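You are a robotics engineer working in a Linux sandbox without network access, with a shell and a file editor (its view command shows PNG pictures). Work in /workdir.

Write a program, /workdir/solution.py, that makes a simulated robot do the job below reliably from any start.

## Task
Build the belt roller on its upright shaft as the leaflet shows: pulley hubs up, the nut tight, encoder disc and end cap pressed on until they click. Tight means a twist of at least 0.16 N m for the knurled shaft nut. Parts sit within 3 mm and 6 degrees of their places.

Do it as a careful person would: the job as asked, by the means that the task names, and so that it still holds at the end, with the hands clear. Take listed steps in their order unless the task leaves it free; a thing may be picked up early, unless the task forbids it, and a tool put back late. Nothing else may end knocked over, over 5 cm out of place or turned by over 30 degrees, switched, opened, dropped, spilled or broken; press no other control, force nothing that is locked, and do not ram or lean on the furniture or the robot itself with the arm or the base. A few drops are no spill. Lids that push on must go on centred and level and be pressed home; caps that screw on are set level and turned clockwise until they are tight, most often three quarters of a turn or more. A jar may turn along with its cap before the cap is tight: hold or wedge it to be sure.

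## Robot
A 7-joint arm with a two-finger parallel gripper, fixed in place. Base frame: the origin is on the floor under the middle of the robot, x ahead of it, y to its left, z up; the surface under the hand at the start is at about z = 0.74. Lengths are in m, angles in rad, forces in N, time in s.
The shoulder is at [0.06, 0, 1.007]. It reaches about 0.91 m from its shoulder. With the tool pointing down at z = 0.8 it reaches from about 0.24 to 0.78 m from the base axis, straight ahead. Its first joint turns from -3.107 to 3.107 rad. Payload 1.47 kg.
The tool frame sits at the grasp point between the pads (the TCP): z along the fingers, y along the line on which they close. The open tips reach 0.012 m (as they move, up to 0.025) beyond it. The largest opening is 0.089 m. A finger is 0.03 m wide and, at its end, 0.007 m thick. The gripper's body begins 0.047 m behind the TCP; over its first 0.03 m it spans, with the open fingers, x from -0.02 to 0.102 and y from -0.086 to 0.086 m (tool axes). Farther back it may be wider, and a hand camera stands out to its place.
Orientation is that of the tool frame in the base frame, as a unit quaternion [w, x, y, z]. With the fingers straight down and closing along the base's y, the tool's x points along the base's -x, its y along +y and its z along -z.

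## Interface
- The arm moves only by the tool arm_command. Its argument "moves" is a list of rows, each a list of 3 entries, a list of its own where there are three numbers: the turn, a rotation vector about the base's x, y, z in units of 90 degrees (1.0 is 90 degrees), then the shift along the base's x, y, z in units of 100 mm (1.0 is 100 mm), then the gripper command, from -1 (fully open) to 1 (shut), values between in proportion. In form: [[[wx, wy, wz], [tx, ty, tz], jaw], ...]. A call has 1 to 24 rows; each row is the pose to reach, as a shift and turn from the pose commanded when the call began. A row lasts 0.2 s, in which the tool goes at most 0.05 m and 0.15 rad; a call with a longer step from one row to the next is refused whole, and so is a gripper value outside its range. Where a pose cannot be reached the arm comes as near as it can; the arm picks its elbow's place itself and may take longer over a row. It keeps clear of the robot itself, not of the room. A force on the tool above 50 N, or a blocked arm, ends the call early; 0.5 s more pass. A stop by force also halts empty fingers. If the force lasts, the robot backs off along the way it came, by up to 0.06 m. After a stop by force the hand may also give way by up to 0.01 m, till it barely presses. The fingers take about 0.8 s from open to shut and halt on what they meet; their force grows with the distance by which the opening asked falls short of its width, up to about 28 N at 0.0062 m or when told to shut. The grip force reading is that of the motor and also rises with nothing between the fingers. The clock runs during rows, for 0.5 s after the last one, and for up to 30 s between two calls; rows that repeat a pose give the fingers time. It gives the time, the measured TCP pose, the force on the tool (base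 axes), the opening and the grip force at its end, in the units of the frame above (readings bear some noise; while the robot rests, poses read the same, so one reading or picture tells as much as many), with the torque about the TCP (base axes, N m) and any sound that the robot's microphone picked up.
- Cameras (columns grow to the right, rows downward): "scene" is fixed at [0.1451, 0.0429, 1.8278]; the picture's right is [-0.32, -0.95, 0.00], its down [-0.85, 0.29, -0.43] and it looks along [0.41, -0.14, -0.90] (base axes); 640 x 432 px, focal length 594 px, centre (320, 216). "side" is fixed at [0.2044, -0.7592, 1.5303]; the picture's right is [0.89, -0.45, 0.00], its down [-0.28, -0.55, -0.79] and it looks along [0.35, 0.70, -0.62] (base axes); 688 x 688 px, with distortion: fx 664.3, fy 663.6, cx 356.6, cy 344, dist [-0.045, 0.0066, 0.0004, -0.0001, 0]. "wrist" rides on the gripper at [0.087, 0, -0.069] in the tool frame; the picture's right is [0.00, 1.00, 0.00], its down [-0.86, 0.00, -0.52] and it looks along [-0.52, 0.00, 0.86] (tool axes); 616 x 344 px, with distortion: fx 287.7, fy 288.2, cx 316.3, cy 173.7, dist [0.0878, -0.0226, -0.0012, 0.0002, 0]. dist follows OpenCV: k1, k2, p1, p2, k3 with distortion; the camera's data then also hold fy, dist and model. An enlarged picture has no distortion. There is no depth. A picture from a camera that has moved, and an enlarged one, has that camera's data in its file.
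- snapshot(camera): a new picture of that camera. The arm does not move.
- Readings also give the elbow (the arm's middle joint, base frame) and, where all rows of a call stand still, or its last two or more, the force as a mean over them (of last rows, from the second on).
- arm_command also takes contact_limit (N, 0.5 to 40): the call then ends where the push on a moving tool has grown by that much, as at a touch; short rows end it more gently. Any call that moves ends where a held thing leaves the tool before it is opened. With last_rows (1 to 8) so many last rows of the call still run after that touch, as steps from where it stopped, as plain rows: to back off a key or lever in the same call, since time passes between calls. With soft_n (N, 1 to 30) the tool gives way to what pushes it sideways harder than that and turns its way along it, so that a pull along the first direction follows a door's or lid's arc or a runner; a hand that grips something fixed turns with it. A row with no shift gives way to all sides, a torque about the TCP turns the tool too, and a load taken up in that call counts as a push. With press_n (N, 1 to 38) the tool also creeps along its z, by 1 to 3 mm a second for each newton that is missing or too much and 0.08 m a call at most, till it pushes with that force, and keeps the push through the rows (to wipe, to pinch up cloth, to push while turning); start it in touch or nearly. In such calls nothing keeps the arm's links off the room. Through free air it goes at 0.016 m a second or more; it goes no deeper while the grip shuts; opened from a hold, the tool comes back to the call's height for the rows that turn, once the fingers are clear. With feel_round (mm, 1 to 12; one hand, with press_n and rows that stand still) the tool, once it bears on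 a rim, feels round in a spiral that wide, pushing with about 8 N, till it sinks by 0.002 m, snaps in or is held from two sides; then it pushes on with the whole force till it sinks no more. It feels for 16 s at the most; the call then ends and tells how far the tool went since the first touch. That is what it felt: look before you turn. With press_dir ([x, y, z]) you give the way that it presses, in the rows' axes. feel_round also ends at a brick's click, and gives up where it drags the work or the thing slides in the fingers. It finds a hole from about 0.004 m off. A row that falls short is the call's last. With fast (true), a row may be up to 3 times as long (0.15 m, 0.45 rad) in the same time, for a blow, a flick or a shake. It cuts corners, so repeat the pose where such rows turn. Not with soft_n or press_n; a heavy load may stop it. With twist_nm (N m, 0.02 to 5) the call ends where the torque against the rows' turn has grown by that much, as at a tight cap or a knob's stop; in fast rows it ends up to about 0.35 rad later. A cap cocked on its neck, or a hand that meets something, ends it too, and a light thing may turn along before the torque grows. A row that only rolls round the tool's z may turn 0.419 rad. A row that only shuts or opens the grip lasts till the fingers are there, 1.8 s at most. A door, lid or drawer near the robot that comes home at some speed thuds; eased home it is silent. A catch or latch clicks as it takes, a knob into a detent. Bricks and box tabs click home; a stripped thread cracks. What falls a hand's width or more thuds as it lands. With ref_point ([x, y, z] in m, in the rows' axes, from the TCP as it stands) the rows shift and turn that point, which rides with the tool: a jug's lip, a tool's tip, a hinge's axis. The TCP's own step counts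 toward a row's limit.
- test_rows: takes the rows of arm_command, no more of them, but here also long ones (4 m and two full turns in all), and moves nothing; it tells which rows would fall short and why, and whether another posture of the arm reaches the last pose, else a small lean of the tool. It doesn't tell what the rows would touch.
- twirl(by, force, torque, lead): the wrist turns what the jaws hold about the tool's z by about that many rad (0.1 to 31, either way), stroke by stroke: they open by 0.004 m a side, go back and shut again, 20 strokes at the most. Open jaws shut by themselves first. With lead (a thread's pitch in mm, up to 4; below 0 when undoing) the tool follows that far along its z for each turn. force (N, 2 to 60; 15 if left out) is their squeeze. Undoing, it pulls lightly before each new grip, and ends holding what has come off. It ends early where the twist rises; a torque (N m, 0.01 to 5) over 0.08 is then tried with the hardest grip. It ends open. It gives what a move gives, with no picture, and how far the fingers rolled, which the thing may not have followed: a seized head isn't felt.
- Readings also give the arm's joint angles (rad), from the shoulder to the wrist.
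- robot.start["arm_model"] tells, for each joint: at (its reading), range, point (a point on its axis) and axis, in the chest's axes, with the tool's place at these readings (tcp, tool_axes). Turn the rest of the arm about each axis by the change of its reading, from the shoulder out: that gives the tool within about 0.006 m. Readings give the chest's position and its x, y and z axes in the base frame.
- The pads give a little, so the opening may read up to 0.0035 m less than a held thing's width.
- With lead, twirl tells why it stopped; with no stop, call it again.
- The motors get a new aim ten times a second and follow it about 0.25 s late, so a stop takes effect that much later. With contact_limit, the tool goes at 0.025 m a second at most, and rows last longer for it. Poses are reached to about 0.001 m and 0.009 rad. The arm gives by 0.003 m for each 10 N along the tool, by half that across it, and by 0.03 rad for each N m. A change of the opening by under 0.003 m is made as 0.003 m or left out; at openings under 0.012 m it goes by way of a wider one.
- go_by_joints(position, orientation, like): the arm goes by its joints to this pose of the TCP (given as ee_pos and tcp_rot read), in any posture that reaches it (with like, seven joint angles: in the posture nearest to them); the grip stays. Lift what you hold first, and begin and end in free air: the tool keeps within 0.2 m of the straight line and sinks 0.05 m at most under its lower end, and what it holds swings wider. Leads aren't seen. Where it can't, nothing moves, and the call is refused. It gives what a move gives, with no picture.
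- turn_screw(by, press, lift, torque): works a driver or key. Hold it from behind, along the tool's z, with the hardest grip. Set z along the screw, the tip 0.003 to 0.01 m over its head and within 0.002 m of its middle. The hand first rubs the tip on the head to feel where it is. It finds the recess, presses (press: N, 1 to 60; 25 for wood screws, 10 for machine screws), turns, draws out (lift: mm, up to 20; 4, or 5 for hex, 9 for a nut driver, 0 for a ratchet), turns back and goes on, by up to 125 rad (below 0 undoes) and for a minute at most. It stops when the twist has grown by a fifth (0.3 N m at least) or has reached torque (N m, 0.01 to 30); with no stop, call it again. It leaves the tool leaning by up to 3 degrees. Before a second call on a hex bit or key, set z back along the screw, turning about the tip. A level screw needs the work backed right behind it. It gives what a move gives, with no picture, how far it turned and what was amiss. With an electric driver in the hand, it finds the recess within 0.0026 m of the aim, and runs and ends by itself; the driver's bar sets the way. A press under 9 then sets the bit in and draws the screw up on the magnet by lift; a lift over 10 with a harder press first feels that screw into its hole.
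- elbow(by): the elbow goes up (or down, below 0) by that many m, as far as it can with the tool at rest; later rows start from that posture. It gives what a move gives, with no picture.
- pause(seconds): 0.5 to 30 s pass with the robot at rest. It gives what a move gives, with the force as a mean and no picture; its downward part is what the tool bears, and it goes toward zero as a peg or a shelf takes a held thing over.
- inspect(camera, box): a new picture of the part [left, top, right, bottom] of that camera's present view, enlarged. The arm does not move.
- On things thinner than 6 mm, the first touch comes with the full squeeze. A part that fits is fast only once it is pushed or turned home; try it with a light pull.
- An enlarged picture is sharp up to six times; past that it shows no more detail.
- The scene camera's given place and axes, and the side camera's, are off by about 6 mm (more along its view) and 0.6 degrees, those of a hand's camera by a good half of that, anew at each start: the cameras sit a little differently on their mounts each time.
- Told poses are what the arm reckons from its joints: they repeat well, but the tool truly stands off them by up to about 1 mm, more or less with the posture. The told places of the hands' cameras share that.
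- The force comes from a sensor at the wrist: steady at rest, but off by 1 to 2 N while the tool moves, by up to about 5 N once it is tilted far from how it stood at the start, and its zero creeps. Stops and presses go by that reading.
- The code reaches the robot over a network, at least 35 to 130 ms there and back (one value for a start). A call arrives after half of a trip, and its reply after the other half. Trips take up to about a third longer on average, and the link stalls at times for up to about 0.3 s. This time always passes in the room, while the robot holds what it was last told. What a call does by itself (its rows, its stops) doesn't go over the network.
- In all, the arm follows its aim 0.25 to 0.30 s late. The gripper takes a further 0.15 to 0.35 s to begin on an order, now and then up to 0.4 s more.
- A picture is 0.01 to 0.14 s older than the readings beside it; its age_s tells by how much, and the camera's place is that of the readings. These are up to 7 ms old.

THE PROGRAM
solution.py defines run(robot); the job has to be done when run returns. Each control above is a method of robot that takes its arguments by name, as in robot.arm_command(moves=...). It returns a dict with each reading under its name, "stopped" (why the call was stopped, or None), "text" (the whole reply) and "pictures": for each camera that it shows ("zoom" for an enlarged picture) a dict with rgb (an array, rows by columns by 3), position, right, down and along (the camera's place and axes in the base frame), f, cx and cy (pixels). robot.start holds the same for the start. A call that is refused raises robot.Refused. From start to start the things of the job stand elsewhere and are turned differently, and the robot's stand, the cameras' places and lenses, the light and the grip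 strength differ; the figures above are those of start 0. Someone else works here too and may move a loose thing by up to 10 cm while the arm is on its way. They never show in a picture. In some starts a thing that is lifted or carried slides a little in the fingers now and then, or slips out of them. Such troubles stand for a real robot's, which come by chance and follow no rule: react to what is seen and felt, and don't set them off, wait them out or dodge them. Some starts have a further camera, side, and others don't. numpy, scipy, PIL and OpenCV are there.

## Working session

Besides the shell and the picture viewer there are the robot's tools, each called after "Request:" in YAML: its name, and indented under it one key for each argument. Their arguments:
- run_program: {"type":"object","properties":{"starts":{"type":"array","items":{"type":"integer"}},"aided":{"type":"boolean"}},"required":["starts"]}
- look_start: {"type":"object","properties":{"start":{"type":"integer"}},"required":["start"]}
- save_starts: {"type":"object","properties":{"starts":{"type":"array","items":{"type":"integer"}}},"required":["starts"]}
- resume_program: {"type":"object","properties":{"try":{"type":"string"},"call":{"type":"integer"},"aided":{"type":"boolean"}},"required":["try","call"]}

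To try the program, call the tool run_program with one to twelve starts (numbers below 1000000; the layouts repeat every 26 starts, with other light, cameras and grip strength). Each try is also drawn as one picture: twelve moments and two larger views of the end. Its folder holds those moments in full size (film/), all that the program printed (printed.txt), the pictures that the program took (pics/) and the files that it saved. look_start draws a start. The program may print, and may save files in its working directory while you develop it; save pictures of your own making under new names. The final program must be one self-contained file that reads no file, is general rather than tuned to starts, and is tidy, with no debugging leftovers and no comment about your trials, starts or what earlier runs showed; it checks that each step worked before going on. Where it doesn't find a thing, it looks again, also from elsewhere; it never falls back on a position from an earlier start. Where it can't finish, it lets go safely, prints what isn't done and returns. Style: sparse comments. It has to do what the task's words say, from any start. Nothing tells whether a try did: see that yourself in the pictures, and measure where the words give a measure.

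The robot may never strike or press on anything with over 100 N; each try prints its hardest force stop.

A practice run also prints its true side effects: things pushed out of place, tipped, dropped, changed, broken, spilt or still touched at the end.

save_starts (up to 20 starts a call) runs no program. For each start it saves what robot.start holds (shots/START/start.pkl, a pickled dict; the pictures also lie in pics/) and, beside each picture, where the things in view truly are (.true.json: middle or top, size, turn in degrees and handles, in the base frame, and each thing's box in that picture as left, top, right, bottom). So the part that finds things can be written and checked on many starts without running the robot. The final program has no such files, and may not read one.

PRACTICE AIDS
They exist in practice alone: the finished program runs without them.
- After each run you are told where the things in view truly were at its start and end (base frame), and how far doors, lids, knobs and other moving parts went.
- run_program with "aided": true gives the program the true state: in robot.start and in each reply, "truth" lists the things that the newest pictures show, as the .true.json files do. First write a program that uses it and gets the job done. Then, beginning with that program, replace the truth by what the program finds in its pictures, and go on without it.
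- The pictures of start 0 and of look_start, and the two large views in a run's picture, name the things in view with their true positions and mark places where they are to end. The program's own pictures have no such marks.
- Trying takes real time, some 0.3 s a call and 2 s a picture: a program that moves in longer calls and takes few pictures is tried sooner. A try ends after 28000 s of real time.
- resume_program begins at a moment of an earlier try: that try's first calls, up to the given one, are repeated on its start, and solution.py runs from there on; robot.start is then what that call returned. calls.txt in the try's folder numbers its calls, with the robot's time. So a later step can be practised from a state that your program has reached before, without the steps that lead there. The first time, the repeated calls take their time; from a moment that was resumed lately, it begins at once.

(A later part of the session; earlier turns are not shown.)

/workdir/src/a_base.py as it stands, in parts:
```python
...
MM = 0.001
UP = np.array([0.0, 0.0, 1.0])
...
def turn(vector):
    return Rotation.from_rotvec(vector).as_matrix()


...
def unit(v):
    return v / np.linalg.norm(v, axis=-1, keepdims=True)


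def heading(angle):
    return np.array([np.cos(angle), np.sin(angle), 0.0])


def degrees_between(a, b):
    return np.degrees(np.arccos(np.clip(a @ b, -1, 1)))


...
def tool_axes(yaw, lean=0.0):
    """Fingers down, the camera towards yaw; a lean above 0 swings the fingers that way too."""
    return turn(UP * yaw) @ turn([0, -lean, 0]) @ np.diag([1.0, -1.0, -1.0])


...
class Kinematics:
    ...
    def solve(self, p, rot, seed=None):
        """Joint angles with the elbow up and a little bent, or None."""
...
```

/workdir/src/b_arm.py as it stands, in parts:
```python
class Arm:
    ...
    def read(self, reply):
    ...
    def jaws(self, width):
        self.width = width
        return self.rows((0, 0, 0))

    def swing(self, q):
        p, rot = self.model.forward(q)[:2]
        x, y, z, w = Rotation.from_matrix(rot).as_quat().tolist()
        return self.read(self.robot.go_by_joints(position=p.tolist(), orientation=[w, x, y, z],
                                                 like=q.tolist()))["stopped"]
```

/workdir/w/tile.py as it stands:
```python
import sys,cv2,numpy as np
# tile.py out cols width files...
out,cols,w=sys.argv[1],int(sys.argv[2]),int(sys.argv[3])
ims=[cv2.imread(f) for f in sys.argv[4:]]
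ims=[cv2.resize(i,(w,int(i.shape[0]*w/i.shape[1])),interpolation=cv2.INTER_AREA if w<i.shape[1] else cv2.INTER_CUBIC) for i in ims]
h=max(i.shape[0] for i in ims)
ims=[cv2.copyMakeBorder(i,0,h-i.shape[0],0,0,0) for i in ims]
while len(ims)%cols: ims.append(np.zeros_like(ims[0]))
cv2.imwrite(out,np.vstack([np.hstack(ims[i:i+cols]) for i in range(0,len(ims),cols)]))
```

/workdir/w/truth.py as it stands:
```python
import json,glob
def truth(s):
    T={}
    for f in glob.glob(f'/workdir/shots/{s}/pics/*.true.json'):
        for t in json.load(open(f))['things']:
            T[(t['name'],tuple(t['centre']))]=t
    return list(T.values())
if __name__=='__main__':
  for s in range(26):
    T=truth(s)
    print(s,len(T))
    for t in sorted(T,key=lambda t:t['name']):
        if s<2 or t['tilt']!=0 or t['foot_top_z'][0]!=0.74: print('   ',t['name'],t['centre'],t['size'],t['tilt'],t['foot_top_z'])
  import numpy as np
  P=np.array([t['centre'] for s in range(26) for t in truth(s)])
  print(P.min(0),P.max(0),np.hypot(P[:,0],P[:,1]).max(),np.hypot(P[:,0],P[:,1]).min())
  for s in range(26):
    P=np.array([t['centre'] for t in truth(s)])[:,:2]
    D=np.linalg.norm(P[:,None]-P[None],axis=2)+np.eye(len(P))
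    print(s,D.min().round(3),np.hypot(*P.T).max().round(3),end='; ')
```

Request:
run_program:
  starts: [28,34,44,45]

```text
start 28: the program crashed; ended at 5 s after 4 calls; force stops 0; side effects: none; picture: runs/008_start28/film.png
truly, at the start (base frame, m): ball bearing middle [0.728, 0.065, 0.744], turned 12.0 degrees; short spacer middle [0.606, 0.021, 0.749], turned 178.0 degrees; belt pulley middle [0.406, 0.263, 0.748], turned -48.0 degrees; belt pulley middle [0.648, 0.162, 0.755], turned 37.0 degrees; belt pulley middle [0.508, 0.171, 0.748], turned 120.0 degrees; long spacer middle [0.453, 0.027, 0.751], turned 160.0 degrees; belt pulley middle [0.68, 0.218, 0.756], turned -98.0 degrees; belt pulley middle [0.533, 0.488, 0.748], turned 77.0 degrees; belt pulley middle [0.575, 0.218, 0.756], turned 98.0 degrees; short spacer middle [0.656, -0.184, 0.753], turned -16.0 degrees; ball bearing middle [0.61, -0.132, 0.752], turned 131.0 degrees; knurled shaft nut middle [0.457, -0.037, 0.746], turned 20.0 degrees; encoder disc middle [0.525, 0.016, 0.746], turned 58.0 degrees; shaft end cap middle [0.517, 0.228, 0.747], turned -126.0 degrees
truly, at the end (base frame, m): ball bearing middle [0.728, 0.065, 0.744], turned 12.0 degrees; short spacer middle [0.606, 0.021, 0.749], turned 178.0 degrees; belt pulley middle [0.406, 0.263, 0.748], turned -48.0 degrees; belt pulley middle [0.648, 0.162, 0.755], turned 37.0 degrees; belt pulley middle [0.508, 0.171, 0.748], turned 120.0 degrees; long spacer middle [0.453, 0.027, 0.751], turned 160.0 degrees; belt pulley middle [0.68, 0.218, 0.756], turned -98.0 degrees; belt pulley middle [0.533, 0.488, 0.748], turned 77.0 degrees; belt pulley middle [0.575, 0.218, 0.756], turned 98.0 degrees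; short spacer middle [0.656, -0.184, 0.753], turned -16.0 degrees; ball bearing middle [0.61, -0.132, 0.752], turned 131.0 degrees; knurled shaft nut middle [0.457, -0.037, 0.746], turned 20.0 degrees; encoder disc middle [0.525, 0.016, 0.746], turned 58.0 degrees; shaft end cap middle [0.517, 0.228, 0.747], turned -126.0 degrees
None [ 0.09  0.   -0.09 -0.   -0.01 -0.    0.01] [-0.0005 -0.0004 -0.0002]
Traceback (most recent call last):
  File "solution.py", line 160, in run
    t=time.time(); s=arm.swing(q)
                     ~~~~~~~~~^^^
  File "solution.py", line 146, in swing
    return self.read(self.robot.go_by_joints(position=p.tolist(), orientation=[w, x, y, z],
                     ~~~~~~~~~~~~~~~~~~~~~~~^^^^^^^^^^^^^^^^^^^^^^^^^^^^^^^^^^^^^^^^^^^^^^^
Refused: it found no way there; nothing moved

start 34: the program crashed; ended at 6 s after 4 calls; force stops 0; side effects: none; picture: runs/008_start34/film.png
truly, at the start (base frame, m): ball bearing middle [0.476, 0.006, 0.744], turned -13.0 degrees; short spacer middle [0.523, -0.139, 0.745], turned -134.0 degrees; belt pulley middle [0.434, 0.061, 0.748], turned 27.0 degrees; belt pulley middle [0.464, 0.153, 0.748], turned -67.0 degrees; belt pulley middle [0.49, 0.213, 0.748], turned 18.0 degrees; long spacer middle [0.711, -0.089, 0.751], turned 54.0 degrees; belt pulley middle [0.604, 0.109, 0.756], turned 156.0 degrees; belt pulley middle [0.504, -0.061, 0.748], turned -146.0 degrees; belt pulley middle [0.753, 0.067, 0.748], turned 114.0 degrees; short spacer middle [0.534, -0.259, 0.745], turned -63.0 degrees; ball bearing middle [0.727, -0.29, 0.752], turned -25.0 degrees; knurled shaft nut middle [0.589, -0.056, 0.753], turned -19.0 degrees; encoder disc middle [0.499, -0.197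, 0.746], turned -76.0 degrees; shaft end cap middle [0.469, -0.117, 0.747], turned -2.0 degrees
truly, at the end (base frame, m): ball bearing middle [0.476, 0.006, 0.744], turned -13.0 degrees; short spacer middle [0.523, -0.139, 0.745], turned -134.0 degrees; belt pulley middle [0.434, 0.061, 0.748], turned 27.0 degrees; belt pulley middle [0.464, 0.153, 0.748], turned -67.0 degrees; belt pulley middle [0.49, 0.213, 0.748], turned 18.0 degrees; long spacer middle [0.711, -0.089, 0.751], turned 54.0 degrees; belt pulley middle [0.604, 0.109, 0.756], turned 156.0 degrees; belt pulley middle [0.504, -0.061, 0.748], turned -146.0 degrees; belt pulley middle [0.753, 0.067, 0.748], turned 114.0 degrees; short spacer middle [0.534, -0.259, 0.745], turned -63.0 degrees; ball bearing middle [0.727, -0.29, 0.752], turned -25.0 degrees; knurled shaft nut middle [0.589, -0.056, 0.753], turned -19.0 degrees; encoder disc middle [0.499, -0.197, 0.746], turned -76.0 degrees; shaft end cap middle [0.469, -0.117, 0.747], turned -2.0 degrees
None [ 0.14  0.   -0.13 -0.   -0.02 -0.    0.02] [ 0.0004  0.     -0.0003]
Traceback (most recent call last):
  File "solution.py", line 160, in run
    t=time.time(); s=arm.swing(q)
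                     ~~~~~~~~~^^^
  File "solution.py", line 146, in swing
    return self.read(self.robot.go_by_joints(position=p.tolist(), orientation=[w, x, y, z],
                     ~~~~~~~~~~~~~~~~~~~~~~~^^^^^^^^^^^^^^^^^^^^^^^^^^^^^^^^^^^^^^^^^^^^^^^
Refused: it found no way there; nothing moved

start 44: the program crashed; ended at 5 s after 4 calls; force stops 0; side effects: none; picture: runs/008_start44/film.png
truly, at the start (base frame, m): ball bearing middle [0.507, 0.109, 0.744], turned 3.0 degrees; short spacer middle [0.505, -0.016, 0.745], turned 58.0 degrees; belt pulley middle [0.729, 0.401, 0.753], turned -33.0 degrees; belt pulley middle [0.594, 0.491, 0.756], turned 107.0 degrees; belt pulley middle [0.812, 0.428, 0.748], turned -178.0 degrees; long spacer middle [0.602, 0.227, 0.761], turned -165.0 degrees; belt pulley middle [0.715, 0.151, 0.748], turned -83.0 degrees; belt pulley middle [0.727, 0.252, 0.748], turned 130.0 degrees; belt pulley middle [0.653, 0.126, 0.755], turned -176.0 degrees; short spacer middle [0.553, -0.003, 0.745], turned -122.0 degrees; ball bearing middle [0.636, -0.156, 0.744], turned -118.0 degrees; knurled shaft nut middle [0.689, -0.001, 0.754], turned 178.0 degrees; encoder disc middle [0.438, 0.345, 0.746], turned -91.0 degrees; shaft end cap middle [0.525, -0.156, 0.747], turned -178.0 degrees
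truly, at the end (base frame, m): ball bearing middle [0.507, 0.109, 0.744], turned 3.0 degrees; short spacer middle [0.505, -0.016, 0.745], turned 58.0 degrees; belt pulley middle [0.729, 0.401, 0.753], turned -33.0 degrees; belt pulley middle [0.594, 0.491, 0.756], turned 107.0 degrees; belt pulley middle [0.812, 0.428, 0.748], turned -178.0 degrees; long spacer middle [0.602, 0.227, 0.761], turned -165.0 degrees; belt pulley middle [0.715, 0.151, 0.748], turned -83.0 degrees; belt pulley middle [0.727, 0.252, 0.748], turned 130.0 degrees; belt pulley middle [0.653, 0.126, 0.755], turned -176.0 degrees; short spacer middle [0.553, -0.003, 0.745], turned -122.0 degrees; ball bearing middle [0.636, -0.156, 0.744], turned -118.0 degrees; knurled shaft nut middle [0.689, -0.001, 0.754], turned 178.0 degrees; encoder disc middle [0.438, 0.345, 0.746], turned -91.0 degrees; shaft end cap middle [0.525, -0.156, 0.747], turned -178.0 degrees
None [ 0.06  0.   -0.05 -0.   -0.01  0.    0.  ] [-0.0006 -0.0005 -0.0003]
Traceback (most recent call last):
  File "solution.py", line 160, in run
    t=time.time(); s=arm.swing(q)
                     ~~~~~~~~~^^^
  File "solution.py", line 146, in swing
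    return self.read(self.robot.go_by_joints(position=p.tolist(), orientation=[w, x, y, z],
                     ~~~~~~~~~~~~~~~~~~~~~~~^^^^^^^^^^^^^^^^^^^^^^^^^^^^^^^^^^^^^^^^^^^^^^^
Refused: it found no way there; nothing moved

start 45: the program crashed; ended at 5 s after 4 calls; force stops 0; side effects: none; picture: runs/008_start45/film.png
truly, at the start (base frame, m): ball bearing middle [0.593, -0.292, 0.744], turned -174.0 degrees; short spacer middle [0.671, 0.163, 0.75], turned 83.0 degrees; belt pulley middle [0.46, 0.399, 0.748], turned 24.0 degrees; belt pulley middle [0.682, 0.311, 0.756], turned 22.0 degrees; belt pulley middle [0.836, 0.36, 0.748], turned 86.0 degrees; long spacer middle [0.504, -0.113, 0.751], turned -54.0 degrees; belt pulley middle [0.616, 0.027, 0.755], turned -91.0 degrees; belt pulley middle [0.526, 0.061, 0.748], turned 43.0 degrees; belt pulley middle [0.773, 0.366, 0.748], turned 128.0 degrees; short spacer middle [0.544, 0.132, 0.745], turned -89.0 degrees; ball bearing middle [0.454, 0.149, 0.744], turned -114.0 degrees; knurled shaft nut middle [0.557, -0.104, 0.748], turned -137.0 degrees; encoder disc middle [0.513, 0.298, 0.746], turned -46.0 degrees; shaft end cap middle [0.499, 0.206, 0.747], turned -23.0 degrees
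truly, at the end (base frame, m): ball bearing middle [0.593, -0.292, 0.744], turned -174.0 degrees; short spacer middle [0.671, 0.163, 0.75], turned 83.0 degrees; belt pulley middle [0.46, 0.399, 0.748], turned 24.0 degrees; belt pulley middle [0.682, 0.311, 0.756], turned 22.0 degrees; belt pulley middle [0.836, 0.36, 0.748], turned 86.0 degrees; long spacer middle [0.504, -0.113, 0.751], turned -54.0 degrees; belt pulley middle [0.616, 0.027, 0.755], turned -91.0 degrees; belt pulley middle [0.526, 0.061, 0.748], turned 43.0 degrees; belt pulley middle [0.773, 0.366, 0.748], turned 128.0 degrees; short spacer middle [0.544, 0.132, 0.745], turned -89.0 degrees; ball bearing middle [0.454, 0.149, 0.744], turned -114.0 degrees; knurled shaft nut middle [0.557, -0.104, 0.748], turned -137.0 degrees; encoder disc middle [0.513, 0.298, 0.746], turned -46.0 degrees; shaft end cap middle [0.499, 0.206, 0.747], turned -23.0 degrees
None [ 0.07 -0.   -0.06  0.   -0.01 -0.    0.01] [-0.0006 -0.0001 -0.0006]
Traceback (most recent call last):
  File "solution.py", line 160, in run
    t=time.time(); s=arm.swing(q)
                     ~~~~~~~~~^^^
  File "solution.py", line 146, in swing
    return self.read(self.robot.go_by_joints(position=p.tolist(), orientation=[w, x, y, z],
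                     ~~~~~~~~~~~~~~~~~~~~~~~^^^^^^^^^^^^^^^^^^^^^^^^^^^^^^^^^^^^^^^^^^^^^^^
Refused: it found no way there; nothing moved
```

```bash
cd /workdir; ls runs; cd runs/*start44/pics; python3 /workdir/w/tile.py /workdir/w/b.png 3 616 0*_zoom.png
```

```text
003_start0
004_start0
005_start0
006_start0
007_start0
008_start28
008_start34
008_start44
008_start45
```

View /workdir/w/b.png

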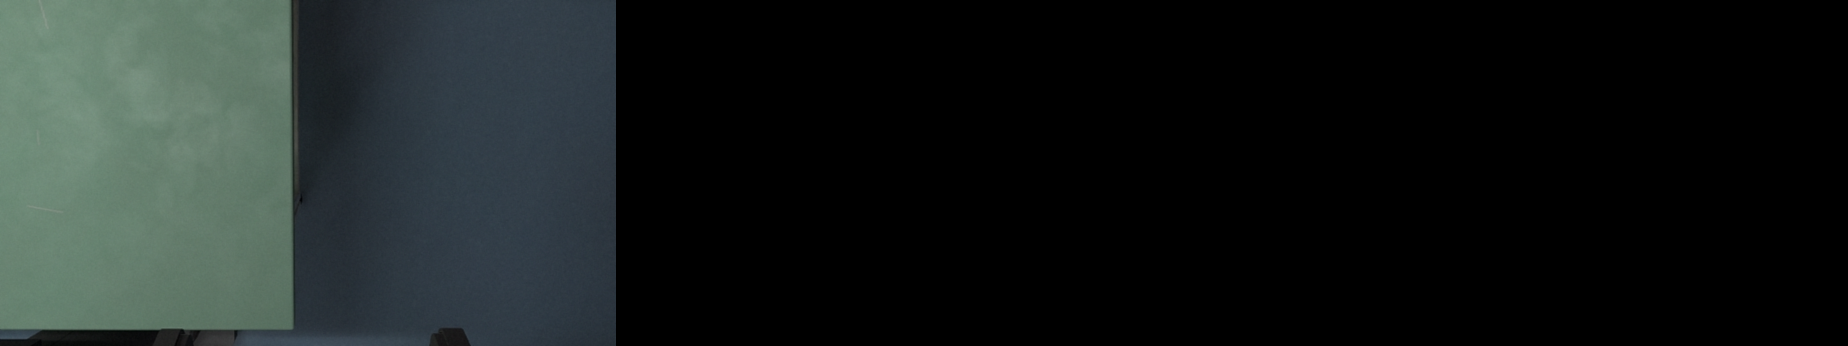

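```bash
cd /workdir; cat > w/e5.py <<'E'
import pickle,time
def run(robot):
    arm=Arm(robot); log=[]
    arm.jaws(0.06)
    for i,(x,lean) in enumerate(((0.43,15),(0.60,22),(0.73,31))):
        for y in (-0.39,-0.13,0.13,0.39)[::1 if i%2==0 else -1]:
            p=np.array([x,y,1.04])
            rot=tool_axes(0,np.radians(lean))
            q=arm.model.solve(p,rot)
            if q is None: print('none',p); continue
            try: s=arm.swing(q)
            except robot.Refused as e: print(p,e); continue
            r=robot.inspect(camera='wrist',box=[111,0,521,229]); pic=r['pictures']['zoom']
            if np.abs(arm.q-q).max()>0.2 or s: print(s,(arm.q-q).round(2),(arm.p-p).round(4))
            log.append(pic)
    pickle.dump(log,open('log.pkl','wb'))
E
cat src/a_base.py src/b_arm.py w/e5.py > solution.py
```

```text
(no output)
```

Request:
run_program:
  starts: [44]

```text
start 44: the program ran to its end; ended at 28 s after 25 calls; force stops 0; side effects: none; picture: runs/009_start44/film.png
truly, at the start (base frame, m): ball bearing middle [0.507, 0.109, 0.744], turned 3.0 degrees; short spacer middle [0.505, -0.016, 0.745], turned 58.0 degrees; belt pulley middle [0.729, 0.401, 0.753], turned -33.0 degrees; belt pulley middle [0.594, 0.491, 0.756], turned 107.0 degrees; belt pulley middle [0.812, 0.428, 0.748], turned -178.0 degrees; long spacer middle [0.602, 0.227, 0.761], turned -165.0 degrees; belt pulley middle [0.715, 0.151, 0.748], turned -83.0 degrees; belt pulley middle [0.727, 0.252, 0.748], turned 130.0 degrees; belt pulley middle [0.653, 0.126, 0.755], turned -176.0 degrees; short spacer middle [0.553, -0.003, 0.745], turned -122.0 degrees; ball bearing middle [0.636, -0.156, 0.744], turned -118.0 degrees; knurled shaft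 nut middle [0.689, -0.001, 0.754], turned 178.0 degrees; encoder disc middle [0.438, 0.345, 0.746], turned -91.0 degrees; shaft end cap middle [0.525, -0.156, 0.747], turned -178.0 degrees
truly, at the end (base frame, m): ball bearing middle [0.507, 0.109, 0.744], turned 3.0 degrees; short spacer middle [0.505, -0.016, 0.745], turned 58.0 degrees; belt pulley middle [0.729, 0.401, 0.753], turned -33.0 degrees; belt pulley middle [0.594, 0.491, 0.756], turned 107.0 degrees; belt pulley middle [0.812, 0.428, 0.748], turned -178.0 degrees; long spacer middle [0.602, 0.227, 0.761], turned -165.0 degrees; belt pulley middle [0.715, 0.151, 0.748], turned -83.0 degrees; belt pulley middle [0.727, 0.252, 0.748], turned 130.0 degrees; belt pulley middle [0.653, 0.126, 0.755], turned -176.0 degrees; short spacer middle [0.553, -0.003, 0.745], turned -122.0 degrees; ball bearing middle [0.636, -0.156, 0.744], turned -118.0 degrees; knurled shaft nut middle [0.689, -0.001, 0.754], turned 178.0 degrees; encoder disc middle [0.438, 0.345, 0.746], turned -91.0 degrees; shaft end cap middle [0.525, -0.156, 0.747], turned -178.0 degrees; pulley board middle [0.645, 0.41, 0.747], turned -90.0 degrees
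None [ 0.39  0.   -0.39 -0.   -0.01  0.01  0.  ] [0.0002 0.0005 0.0003]
```

```bash
cd /workdir; cd runs/009_start44/pics; python3 /workdir/w/tile.py /workdir/w/b.png 4 480 0*_zoom.png
```

```text
(no output)
```

View /workdir/w/b.png

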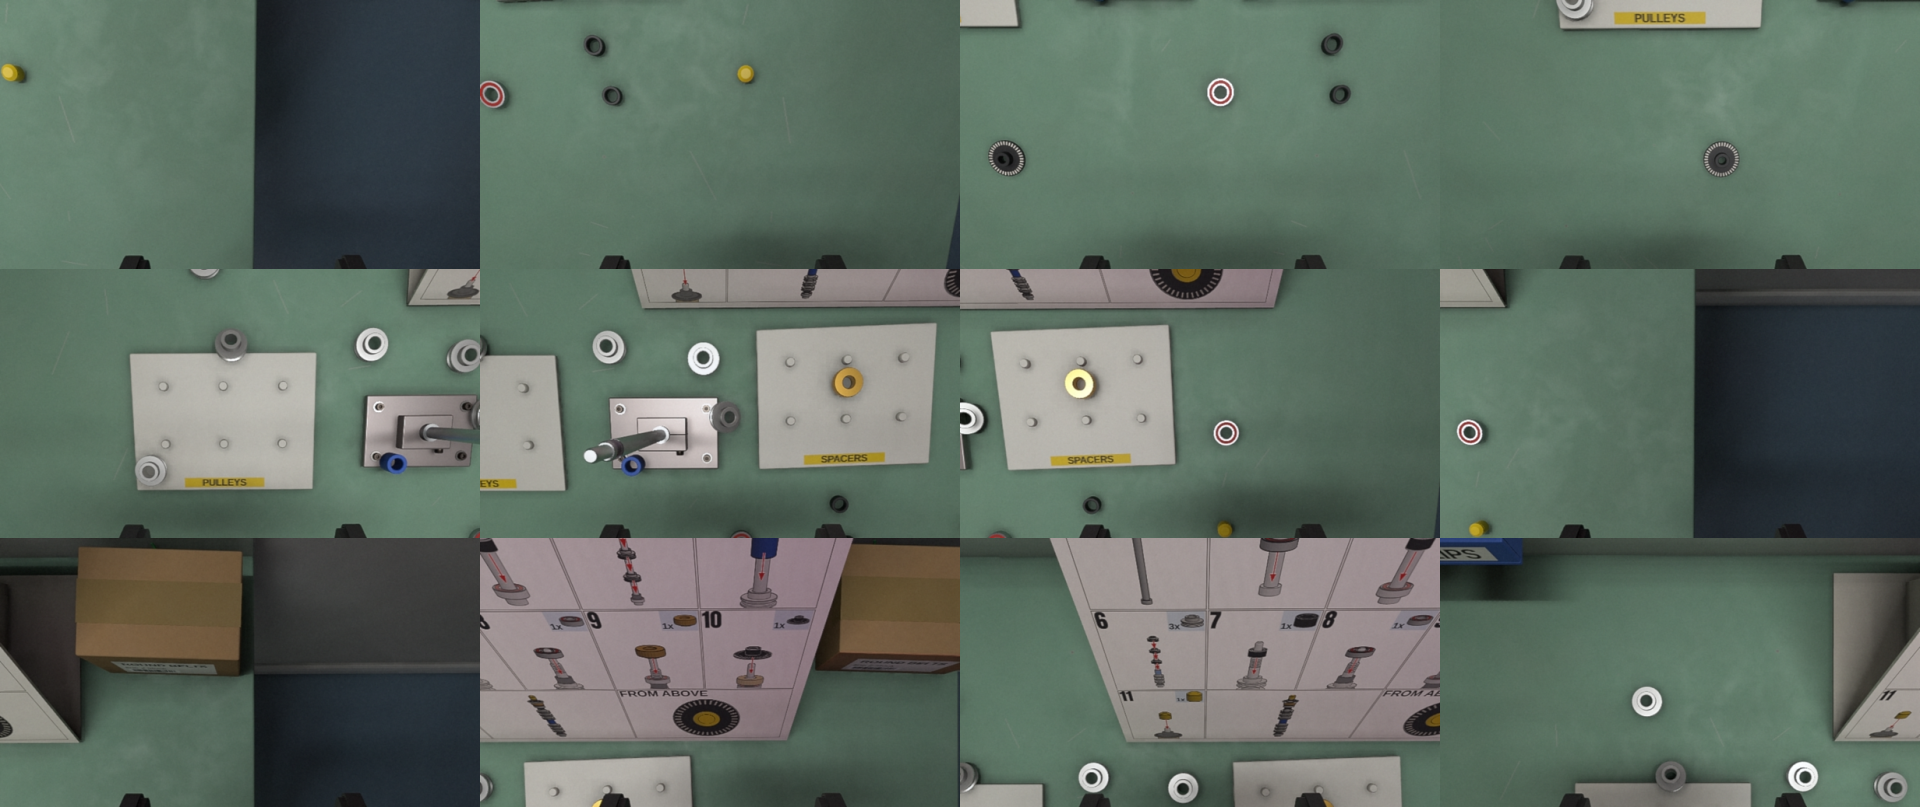

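```bash
cd /workdir; cat > src/c_vision.py <<'E'


class Camera:
    """The wrist camera. Its error on the mount is a shift and a turn in its own axes."""

    def __init__(self, arm):
        self.arm = arm
        self.lens = arm.robot.start["pictures"]["wrist"]
        self.place = arm.rot.T @ (self.lens["position"] - arm.p)
        self.axes = np.array([self.lens[k] for k in ("right", "down", "along")]) @ arm.rot
        self.error = np.zeros(6)

    def window(self, box):
        reply = self.arm.read(self.arm.robot.inspect(camera="wrist", box=[int(b) for b in box]))
        return View(reply["pictures"]["zoom"], self)

    def look(self, target, half):
        """An enlarged picture that shows at least half a width around the target."""
        lens, (rows, columns) = self.lens, self.lens["rgb"].shape[:2]
        ray = self.axes @ (self.arm.rot.T @ (target - self.arm.p) - self.place) - self.error[:3]
        flat = ray[:2] / ray[2]
        middle = [lens["cx"], lens["cy"]] + lens["f"] * flat * (1 + lens["dist"][0] * flat @ flat)
        size = np.clip(half * lens["f"] / ray[2], rows / 12, rows / 2 - 1) * np.array([columns / rows, 1])
        middle = np.clip(middle, size, [columns, rows] - size)
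        return self.window(np.r_[middle - size, middle + size])


class View:
    def __init__(self, picture, camera):
        self.rgb, self.camera = picture["rgb"], camera
        self.f, self.middle = picture["f"], np.array([picture["cx"], picture["cy"]]) - 0.5
        self.told_origin = np.array(picture["position"])
        self.told_axes = np.array([picture[k] for k in ("right", "down", "along")])
        self.fields = {}

    def pose(self, error=None):
        error = self.camera.error if error is None else error
        return self.told_origin + error[:3] @ self.told_axes, turn(error[3:]) @ self.told_axes

    @property
    def origin(self):
        return self.pose()[0]

    def project(self, points, error=None):
        origin, axes = self.pose(error)
        rays = (points - origin) @ axes.T
        return self.middle + self.f * rays[..., :2] / np.maximum(rays[..., 2:], 1e-3)

    def on_plane(self, pixel, height):
        origin, axes = self.pose()
        ray = np.r_[(np.array(pixel) - self.middle) / self.f, 1] @ axes
        return origin + ray * (height - origin[2]) / ray[2]

    def scale(self, point):
        return self.f / np.linalg.norm(point - self.origin)

    def shows(self, points, border=0.0):
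        pixels = self.project(points)
        return np.all((pixels >= border) & (pixels <= np.array(self.rgb.shape[1::-1]) - 1 - border), axis=-1)

    def field(self, blur):
        if not self.fields:
            self.fields[0] = edge_field(self.rgb)
        if blur not in self.fields:
            self.fields[blur] = cv2.GaussianBlur(self.fields[0], (0, 0), blur) * np.float32(np.hypot(1, blur / 1.5))
        return self.fields[blur]


def sample(image, pixels):
    return cv2.remap(image, pixels.astype(np.float32), None, cv2.INTER_LINEAR)


def edge_field(rgb):
    """Edge strength (0 to 1, whatever the contrast) times the cosine and sine of twice the edge's angle."""
    image = cv2.GaussianBlur(np.sqrt(rgb.astype(np.float32) + 6), (0, 0), 0.8)
    gx, gy = cv2.Scharr(image, -1, 1, 0) / 32, cv2.Scharr(image, -1, 0, 1) / 32
    xx, xy, yy = (gx * gx).mean(2), (gx * gy).mean(2), (gy * gy).mean(2)
    strength = np.sqrt(xx + yy)
    nearby = cv2.dilate(strength, np.ones((5, 5)))
    floor = max(3 * np.median(strength), 0.06)
    return np.dstack([xx - yy, 2 * xy]) / (nearby ** 2 + floor ** 2)[..., None]


def ring(radius, height, spacing=0.002):
    angles = np.linspace(0, 2 * np.pi, max(int(2 * np.pi * radius / spacing), 12), endpoint=False)
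    c, s = np.cos(angles), np.sin(angles)
    return np.c_[radius * c, radius * s, np.full_like(c, height)], np.c_[-s, c, 0 * c]


def line(a, b, spacing=0.002):
    a, b = np.array(a, float), np.array(b, float)
    count = max(int(np.linalg.norm(b - a) / spacing), 1)
    return a + np.outer((np.arange(count) + 0.5) / count, b - a), np.tile(unit(b - a), (count, 1))


def joined(pieces):
    return tuple(np.concatenate(column) for column in zip(*pieces))


class Turned:
    """A solid of revolution about z, from its section and the circles that show on it (radius, height in mm)."""

    def __init__(self, section, circles, centre):
        self.section = (np.array(section, float) - [0, centre]) * MM
        self.circles = (np.array(circles, float) - [0, centre]) * MM
        self.low = self.section[:, 1].min()
        cells = np.round((self.section - [0, self.low]) * 1e4).astype(np.int32)
        solid = cv2.fillPoly(np.zeros(cells.max(0)[::-1] + 2, np.uint8), [cells], 1)
        self.solid = cv2.erode(solid, np.ones((5, 5)), borderType=cv2.BORDER_REPLICATE) > 0
        self.solid[:3] = False
        self.rings = joined(ring(r, z) for r, z in self.circles)
        self.walls = [(a[0], a[1], b[1]) for a, b in zip(self.section, self.section[1:])
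                      if a[0] == b[0] and b[1] - a[1] > 1.5 * MM]

    def unhidden(self, points, eye):
        steps = points[:, None] + unit(eye - points)[:, None] * np.arange(0.5, 30, 0.8)[:, None] * MM
        row = np.clip(((steps[..., 2] - self.low) * 1e4).astype(int), 0, self.solid.shape[0] - 1)
        column = np.minimum((np.hypot(steps[..., 0], steps[..., 1]) * 1e4).astype(int), self.solid.shape[1] - 1)
        return ~self.solid[row, column].any(1)

    def edges(self, eye):
        pieces = [self.rings]
        for radius, low, high in self.walls:
            aside = np.arccos(min(radius / max(np.hypot(eye[0], eye[1]), 1e-6), 1))
            for sign in (-1, 1):
                foot = radius * heading(np.arctan2(eye[1], eye[0]) + sign * aside)
                pieces.append(line(foot + low * UP, foot + high * UP))
        points, tangents = joined(pieces)
        keep = self.unhidden(points, eye)
        return points[keep], tangents[keep]


class Drawn:
    """A flat-lying thing whose edges show from above."""

    def __init__(self, pieces):
        self.all_edges = joined(pieces)

    def edges(self, eye):
        return self.all_edges


def rectangle(half_x, half_y, height):
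    corners = np.array([[1, 1, 1], [-1, 1, 1], [-1, -1, 1], [1, -1, 1]]) * [half_x, half_y, height]
    return [line(a, b, 0.004) for a, b in zip(corners, np.roll(corners, 1, 0))]


def edge_terms(shape, p, rot, view):
    """Pixels of the shape's edges, their doubled angles, and how they move as the shape shifts and turns."""
    origin, axes = view.pose()
    points, tangents = shape.edges(rot.T @ (origin - p))
    arms = points @ rot.T
    rays = (p + arms - origin) @ axes.T
    flat = rays[:, :2] / rays[:, 2:]
    pixels = view.middle + view.f * flat
    by_shift = (axes[:2] - flat[:, :, None] * axes[2]) * (view.f / rays[:, 2])[:, None, None]
    along = np.einsum("nij,nj->ni", by_shift, tangents @ rot.T)
    normals = unit(along[:, ::-1] * [1, -1] + 1e-9)
    doubled = np.c_[normals[:, 0] ** 2 - normals[:, 1] ** 2, 2 * normals[:, 0] * normals[:, 1]]
    motion = np.concatenate([by_shift, np.cross(arms[:, None], by_shift)], axis=2)
    keep = np.all((pixels > 1) & (pixels < np.array(view.rgb.shape[1::-1]) - 2), axis=1)
    return pixels[keep], doubled[keep], motion[keep], normals[keep]


def edge_score(shape, p, rot, views, blur=0):
    total = count = 0
    for view in views:
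        pixels, doubled, _, _ = edge_terms(shape, p, rot, view)
        if len(pixels):
            total += np.sum(sample(view.field(blur), pixels[None])[0] * doubled)
            count += len(pixels)
    return total / max(count, 30)


def fit(shape, p, rot, views, freedom, blurs):
    """Moves a shape onto the edges in the views. Rows of freedom are the largest steps (shift, turn) to try."""
    noise = np.random.default_rng(0)
    for blur in blurs:
        terms = [(view, *edge_terms(shape, p, rot, view)) for view in views]
        terms = [term for term in terms if len(term[1])]
        if not terms:
            break
        across = np.concatenate([np.einsum("ni,nij->nj", term[4], term[3]) for term in terms]) @ freedom.T
        stiffness = across.T @ across / len(across) / max(blur, 0.5) ** 2 + np.eye(len(freedom))
        spread = np.linalg.inv(np.linalg.cholesky(stiffness)) @ freedom
        best = np.zeros(6)
        for size in (0.8, 0.5, 0.25):
            draws = noise.normal(size=(30, len(freedom))) @ spread * size
            trials = best + np.vstack([np.zeros(6), draws, -draws])
            scores = 0
            for view, pixels, doubled, motion, _ in terms:
                moved = pixels + (trials @ motion.reshape(-1, 6).T).reshape(len(trials), -1, 2)
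                scores = scores + sample(view.field(blur), moved).reshape(len(trials), -1) @ doubled.ravel()
            best = np.average(trials[np.argsort(-scores)[:5]], axis=0, weights=[5, 4, 3, 2, 1])
        p, rot = p + best[:3], turn(best[3:]) @ rot
    return p, rot, edge_score(shape, p, rot, views)


def leeway(shifts=(), turns=()):
    return np.array([np.r_[s, 0, 0, 0] for s in shifts] + [np.r_[0, 0, 0, t] for t in turns])
E
cat > src/d_shapes.py <<'E'


@dataclass(eq=False)
class Kind:
    name: str
    colour: str
    radius: float
    height: float
    shape: Turned
    two_faced: bool = False


def kind(name, colour, section, circles, two_faced=False):
    radius, height = np.max(section, axis=0)
    if two_faced:
        circles = circles + [(r, height - z) for r, z in circles]
    return Kind(name, colour, radius * MM, height * MM, Turned(section, circles, height / 2), two_faced)


def tube(bore, radius, height, inner=0.8, outer=0.5):
    return [(bore + inner, 0), (radius - outer, 0), (radius, outer), (radius, height - outer),
            (radius - outer, height), (bore + inner, height), (bore, height - inner), (bore, inner)]


BEARING = kind("bearing", "red", tube(6.3, 14, 8),
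               [(6.3, 0.8), (7.1, 0), (8.8, 0), (12.2, 0), (13.5, 0), (14, 0.5)], two_faced=True)
SHORT = kind("short spacer", "black", tube(6.3, 9.5, 10), [(6.3, 0.8), (9.5, 0.5)], two_faced=True)
LONG = kind("long spacer", "blue", tube(6.3, 10.5, 22), [(6.3, 0.8), (10.5, 0.5)], two_faced=True)
NUT = kind("nut", "yellow", tube(6.3, 15, 13), [(6.3, 0.8), (15, 0.5)], two_faced=True)
PULLEY = kind("pulley", "grey",
              [(7.1, 0), (16.6, 0), (17, 0.4), (17, 2), (14, 4), (14, 5), (17, 7), (17, 8.6), (16.6, 9), (10.5, 9),
               (10.5, 15.5), (10, 16), (7.1, 16), (6.3, 15.2), (6.3, 0.8)],
              [(6.3, 0.8), (17, 0.4), (17, 2), (17, 8.6), (10.5, 9), (10.5, 15.5), (7.1, 16), (6.3, 15.2)])
DISC = kind("encoder disc", "black",
            [(4.8, 0), (20, 0), (20, 3), (8, 3), (8, 11.5), (7.5, 12), (4.8, 12), (4, 11.2), (4, 0.8)],
            [(4, 0.8), (20, 0), (20, 3), (8, 3), (8, 11.5), (4, 11.2)])
CAP = kind("end cap", "yellow", [(4, 0), (8, 0), (8, 12.3), (5, 15), (0, 15), (0, 12), (4, 12)],
           [(4, 0), (8, 0), (8, 12.3), (5, 15)])
E
cat > w/dev.py <<'E'
import pickle,glob,json,time,sys
sys.path.insert(0,'/workdir/w')
for f in sorted(glob.glob('/workdir/src/[a-y]_*.py')): exec(compile(open(f).read(),f,'exec'))
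from truth import truth
np.set_printoptions(precision=4,suppress=True,linewidth=170)
class Cam0:
    def __init__(s,e=None): s.error=np.zeros(6) if e is None else np.array(e)
def draw(view,items,z=3,box=None,gamma=0.6):
    im=view.rgb; x0=y0=0
    if box is not None:
        x0,y0,x1,y1=[int(b) for b in box]
        im=cv2.getRectSubPix(im,(x1-x0,y1-y0),((x0+x1-1)/2,(y0+y1-1)/2))
    im=(255*(im/255.)**gamma).astype(np.uint8)
    im=cv2.resize(im,None,fx=z,fy=z,interpolation=cv2.INTER_CUBIC)
    for shape,p,rot in items:
        for u,v in edge_terms(shape,p,rot,view)[0]:
            cv2.circle(im,(int(((u-x0+0.5)*z-0.5)*16),int(((v-y0+0.5)*z-0.5)*16)),14,(255,0,255),-1,cv2.LINE_AA,4)
    return im
def crop(view,shape,p,rot,half=0.024,size=400):
    u,v=view.project(p); h=int(half*view.scale(p))+1
    im=draw(view,[(shape,p,rot)],size/(2*h),[int(u)-h,int(v)-h,int(u)+h,int(v)+h])
    return cv2.resize(im,(size,size))
def sheet(ims,cols,out='/workdir/w/a.png'):
    ims=list(ims)
    while len(ims)%cols: ims.append(np.zeros_like(ims[0]))
    cv2.imwrite(out,np.vstack([np.hstack(ims[i:i+cols]) for i in range(0,len(ims),cols)])[...,::-1])
E
cat > w/t5.py <<'E'
exec(open('w/dev.py').read())
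cam=Cam0(np.r_[np.array([[0,1,0],[-0.8558,0,-0.5174],[-0.5174,0,0.8558]])@[0.0068,-0.002,-0.003],0,0,0])
A=pickle.load(open('runs/004_start0/log.pkl','rb'))[6:]; B=pickle.load(open('runs/005_start0/log.pkl','rb'))
C=[(BEARING,A[0],[0.472,-0.226,0.744]),(SHORT,A[1],[0.518,0.016,0.745]),(PULLEY,A[2],[0.446,-0.007,0.748]),(LONG,A[3],[0.628,-0.422,0.751]),(DISC,A[4],[0.515,0.075,0.746]),(CAP,A[5],[0.571,0.051,0.7475]),
(BEARING,B[0],[0.426,-0.104,0.744]),(SHORT,B[3],[0.518,0.016,0.745]),(PULLEY,B[1],[0.446,-0.007,0.748]),(NUT,B[5],[0.723,-0.129,0.7465]),(DISC,B[2],[0.515,0.075,0.746]),(CAP,B[4],[0.571,0.051,0.7475])]
ims=[]
for k,pic,P in C:
    v=View(pic,cam); t=time.time()
    p,rot,s=fit(k.shape,np.array(P),np.eye(3),[v],leeway(np.eye(3)*0.003,np.eye(3)[:2]*0.05),[8,5,3,2,2,1,1,0,0])
    print(k.name,(p-P)*1e3,degrees_between(rot[:,2],UP).round(1),round(s,2),round(time.time()-t,2))
    ims.append(crop(v,k.shape,p,rot,k.radius+0.005,460))
sheet(ims,4)
E
python3 w/t5.py
```

```text
bearing [-2.2719 -3.1057  0.6848] 0.7 0.53 0.05
short spacer [-1.7947 -2.8029  0.8074] 0.4 0.66 0.04
pulley [-2.1488 -1.9141  0.5504] 0.4 0.59 0.04
long spacer [-1.5297 -2.0638  1.028 ] 0.3 0.72 0.04
encoder disc [-1.6865 -2.0327  0.6503] 2.5 0.52 0.04
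end cap [-1.403  -1.6953  0.7545] 0.1 0.77 0.04
bearing [-1.615  -3.2995 -0.3942] 0.3 0.55 0.04
short spacer [ 0.2081  2.0736 -0.4111] 0.1 0.55 0.04
pulley [-2.4308 -2.2544 -0.5787] 0.2 0.63 0.04
nut [0.6673 3.9696 3.2963] 2.7 0.63 0.04
encoder disc [-0.0465  1.7521 -0.4365] 0.5 0.46 0.04
end cap [ 0.6937  0.3124 -0.9027] 0.5 0.68 0.03
```

View /workdir/w/a.png

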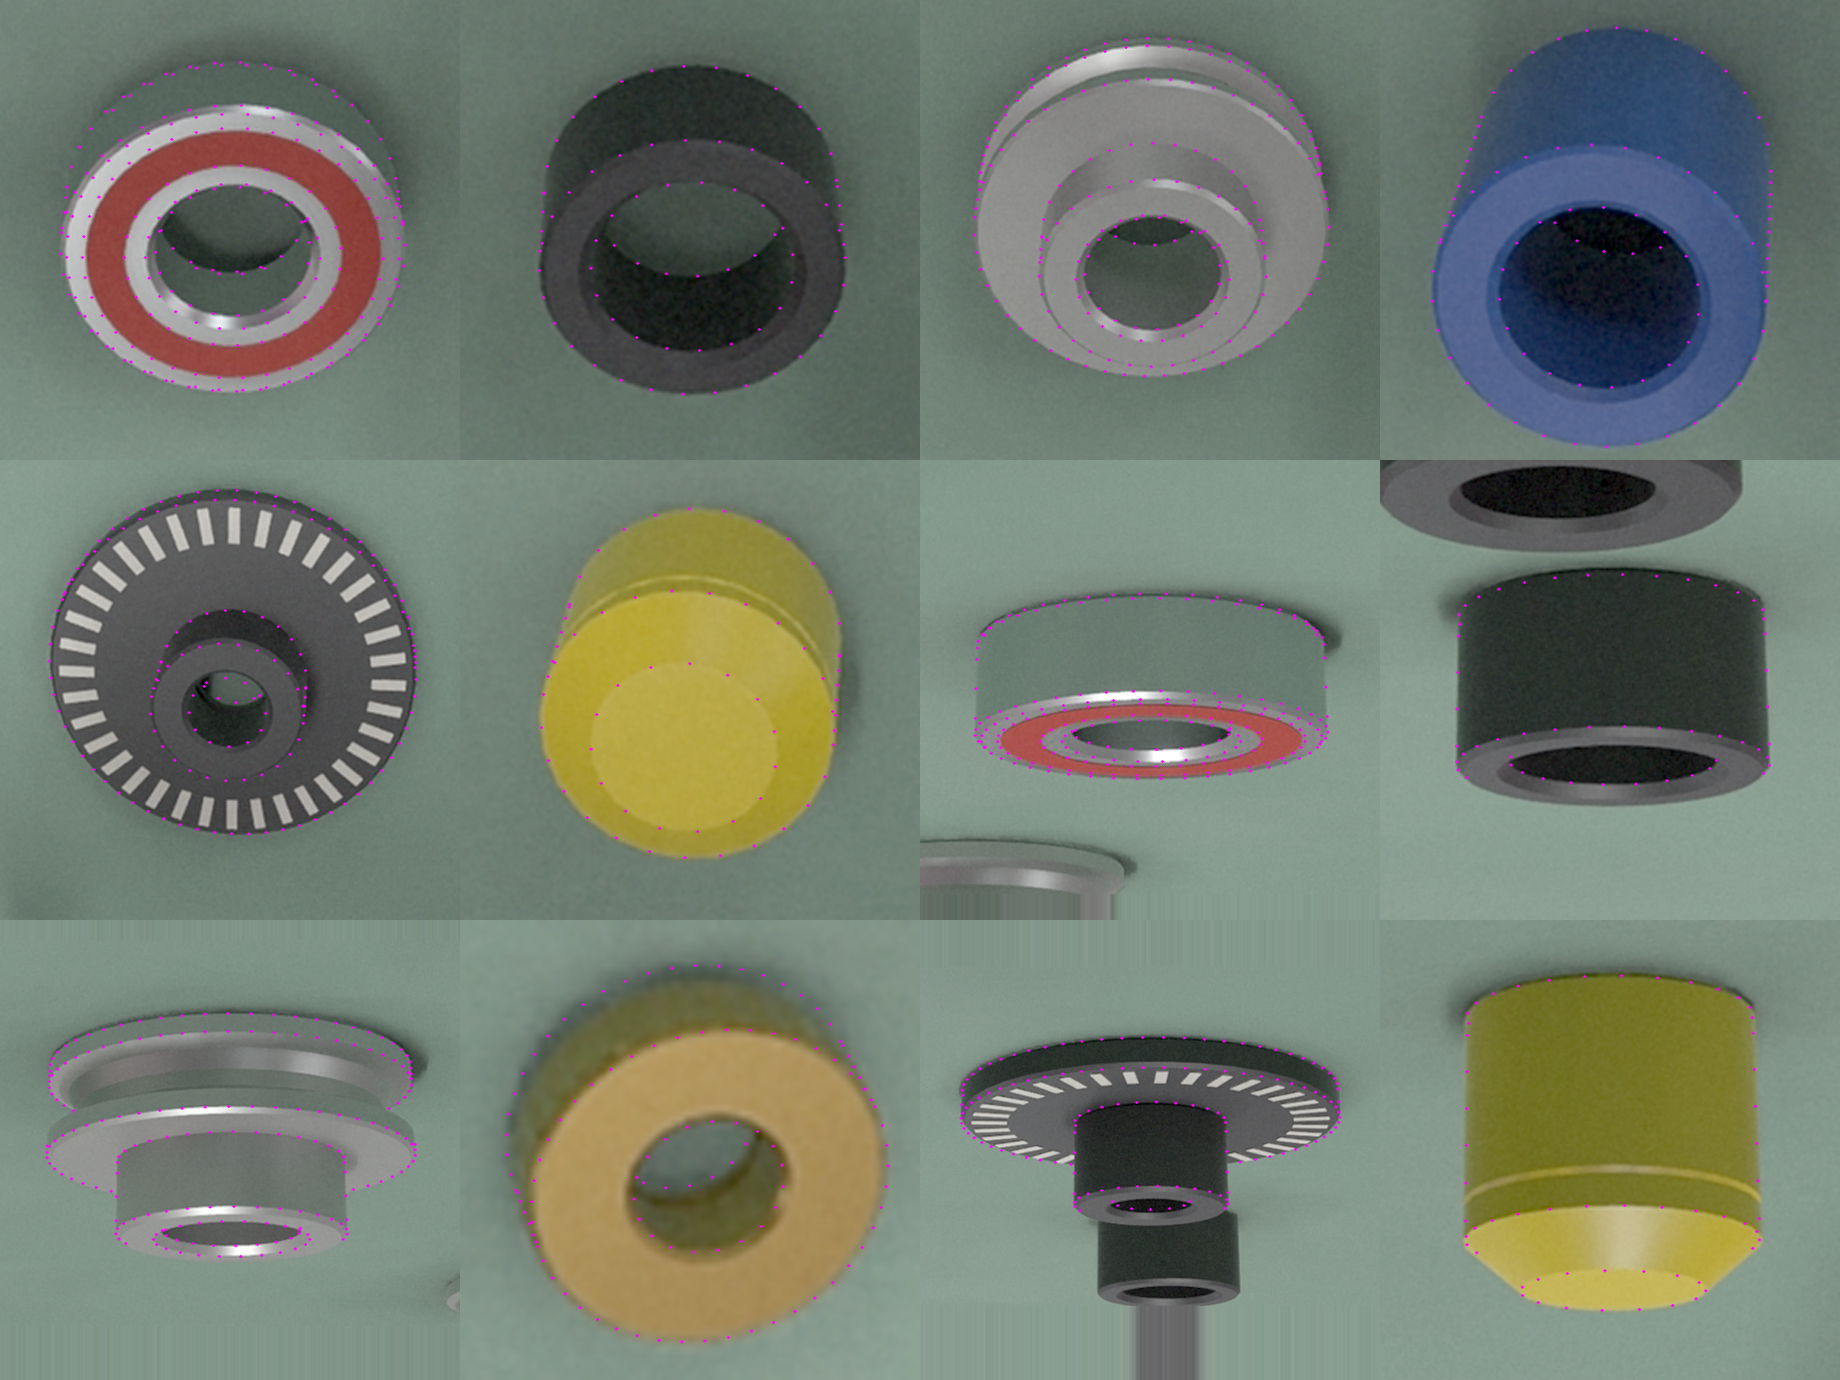

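```bash
cd /workdir; cat > w/t6.py <<'E'
exec(open('w/dev.py').read())
cam=Cam0()
L=[View(p,cam) for p in pickle.load(open('runs/009_start44/log.pkl','rb'))]
def rect(v,c,hx,hy,z,res,grid=0.01):
    X,Y=np.meshgrid(np.arange(hx,-hx,-res),np.arange(hy,-hy,-res),indexing='ij')
    im=cv2.remap(v.rgb,v.project(np.stack([X+c[0],Y+c[1],X*0+z],-1)).astype(np.float32),None,cv2.INTER_CUBIC)
    o=im.copy()
    for a in np.arange(-20,21)*grid:
        col=(255,0,0) if abs(a)<1e-9 else (0,0,255)
        u=int(round((hy-a)/res)); cv2.line(o,(u,0),(u,999),col,1); u=int(round((hx-a)/res)); cv2.line(o,(0,u),(1999,u),col,1)
    return cv2.addWeighted(im,0.8,o,0.2,0)
print(L[5].on_plane([(664-480)*616/480,(433-269)*616/480],0.75), L[4].on_plane([223*616/480,(421-269)*616/480],0.748))
b=L[5].on_plane([(664-480)*616/480,(433-269)*616/480],0.75); t=L[4].on_plane([223*616/480,(421-269)*616/480],0.748)
sheet([rect(L[5],b,0.05,0.07,0.75,0.00016),rect(L[4],b,0.05,0.07,0.75,0.00016),rect(L[4],t,0.1,0.14,0.754,0.00032),rect(L[4],b,0.05,0.07,0.768,0.00016)],2)
E
python3 w/t6.py
```

```text
[0.6358 0.1937 0.75  ] [0.6482 0.4093 0.748 ]
```

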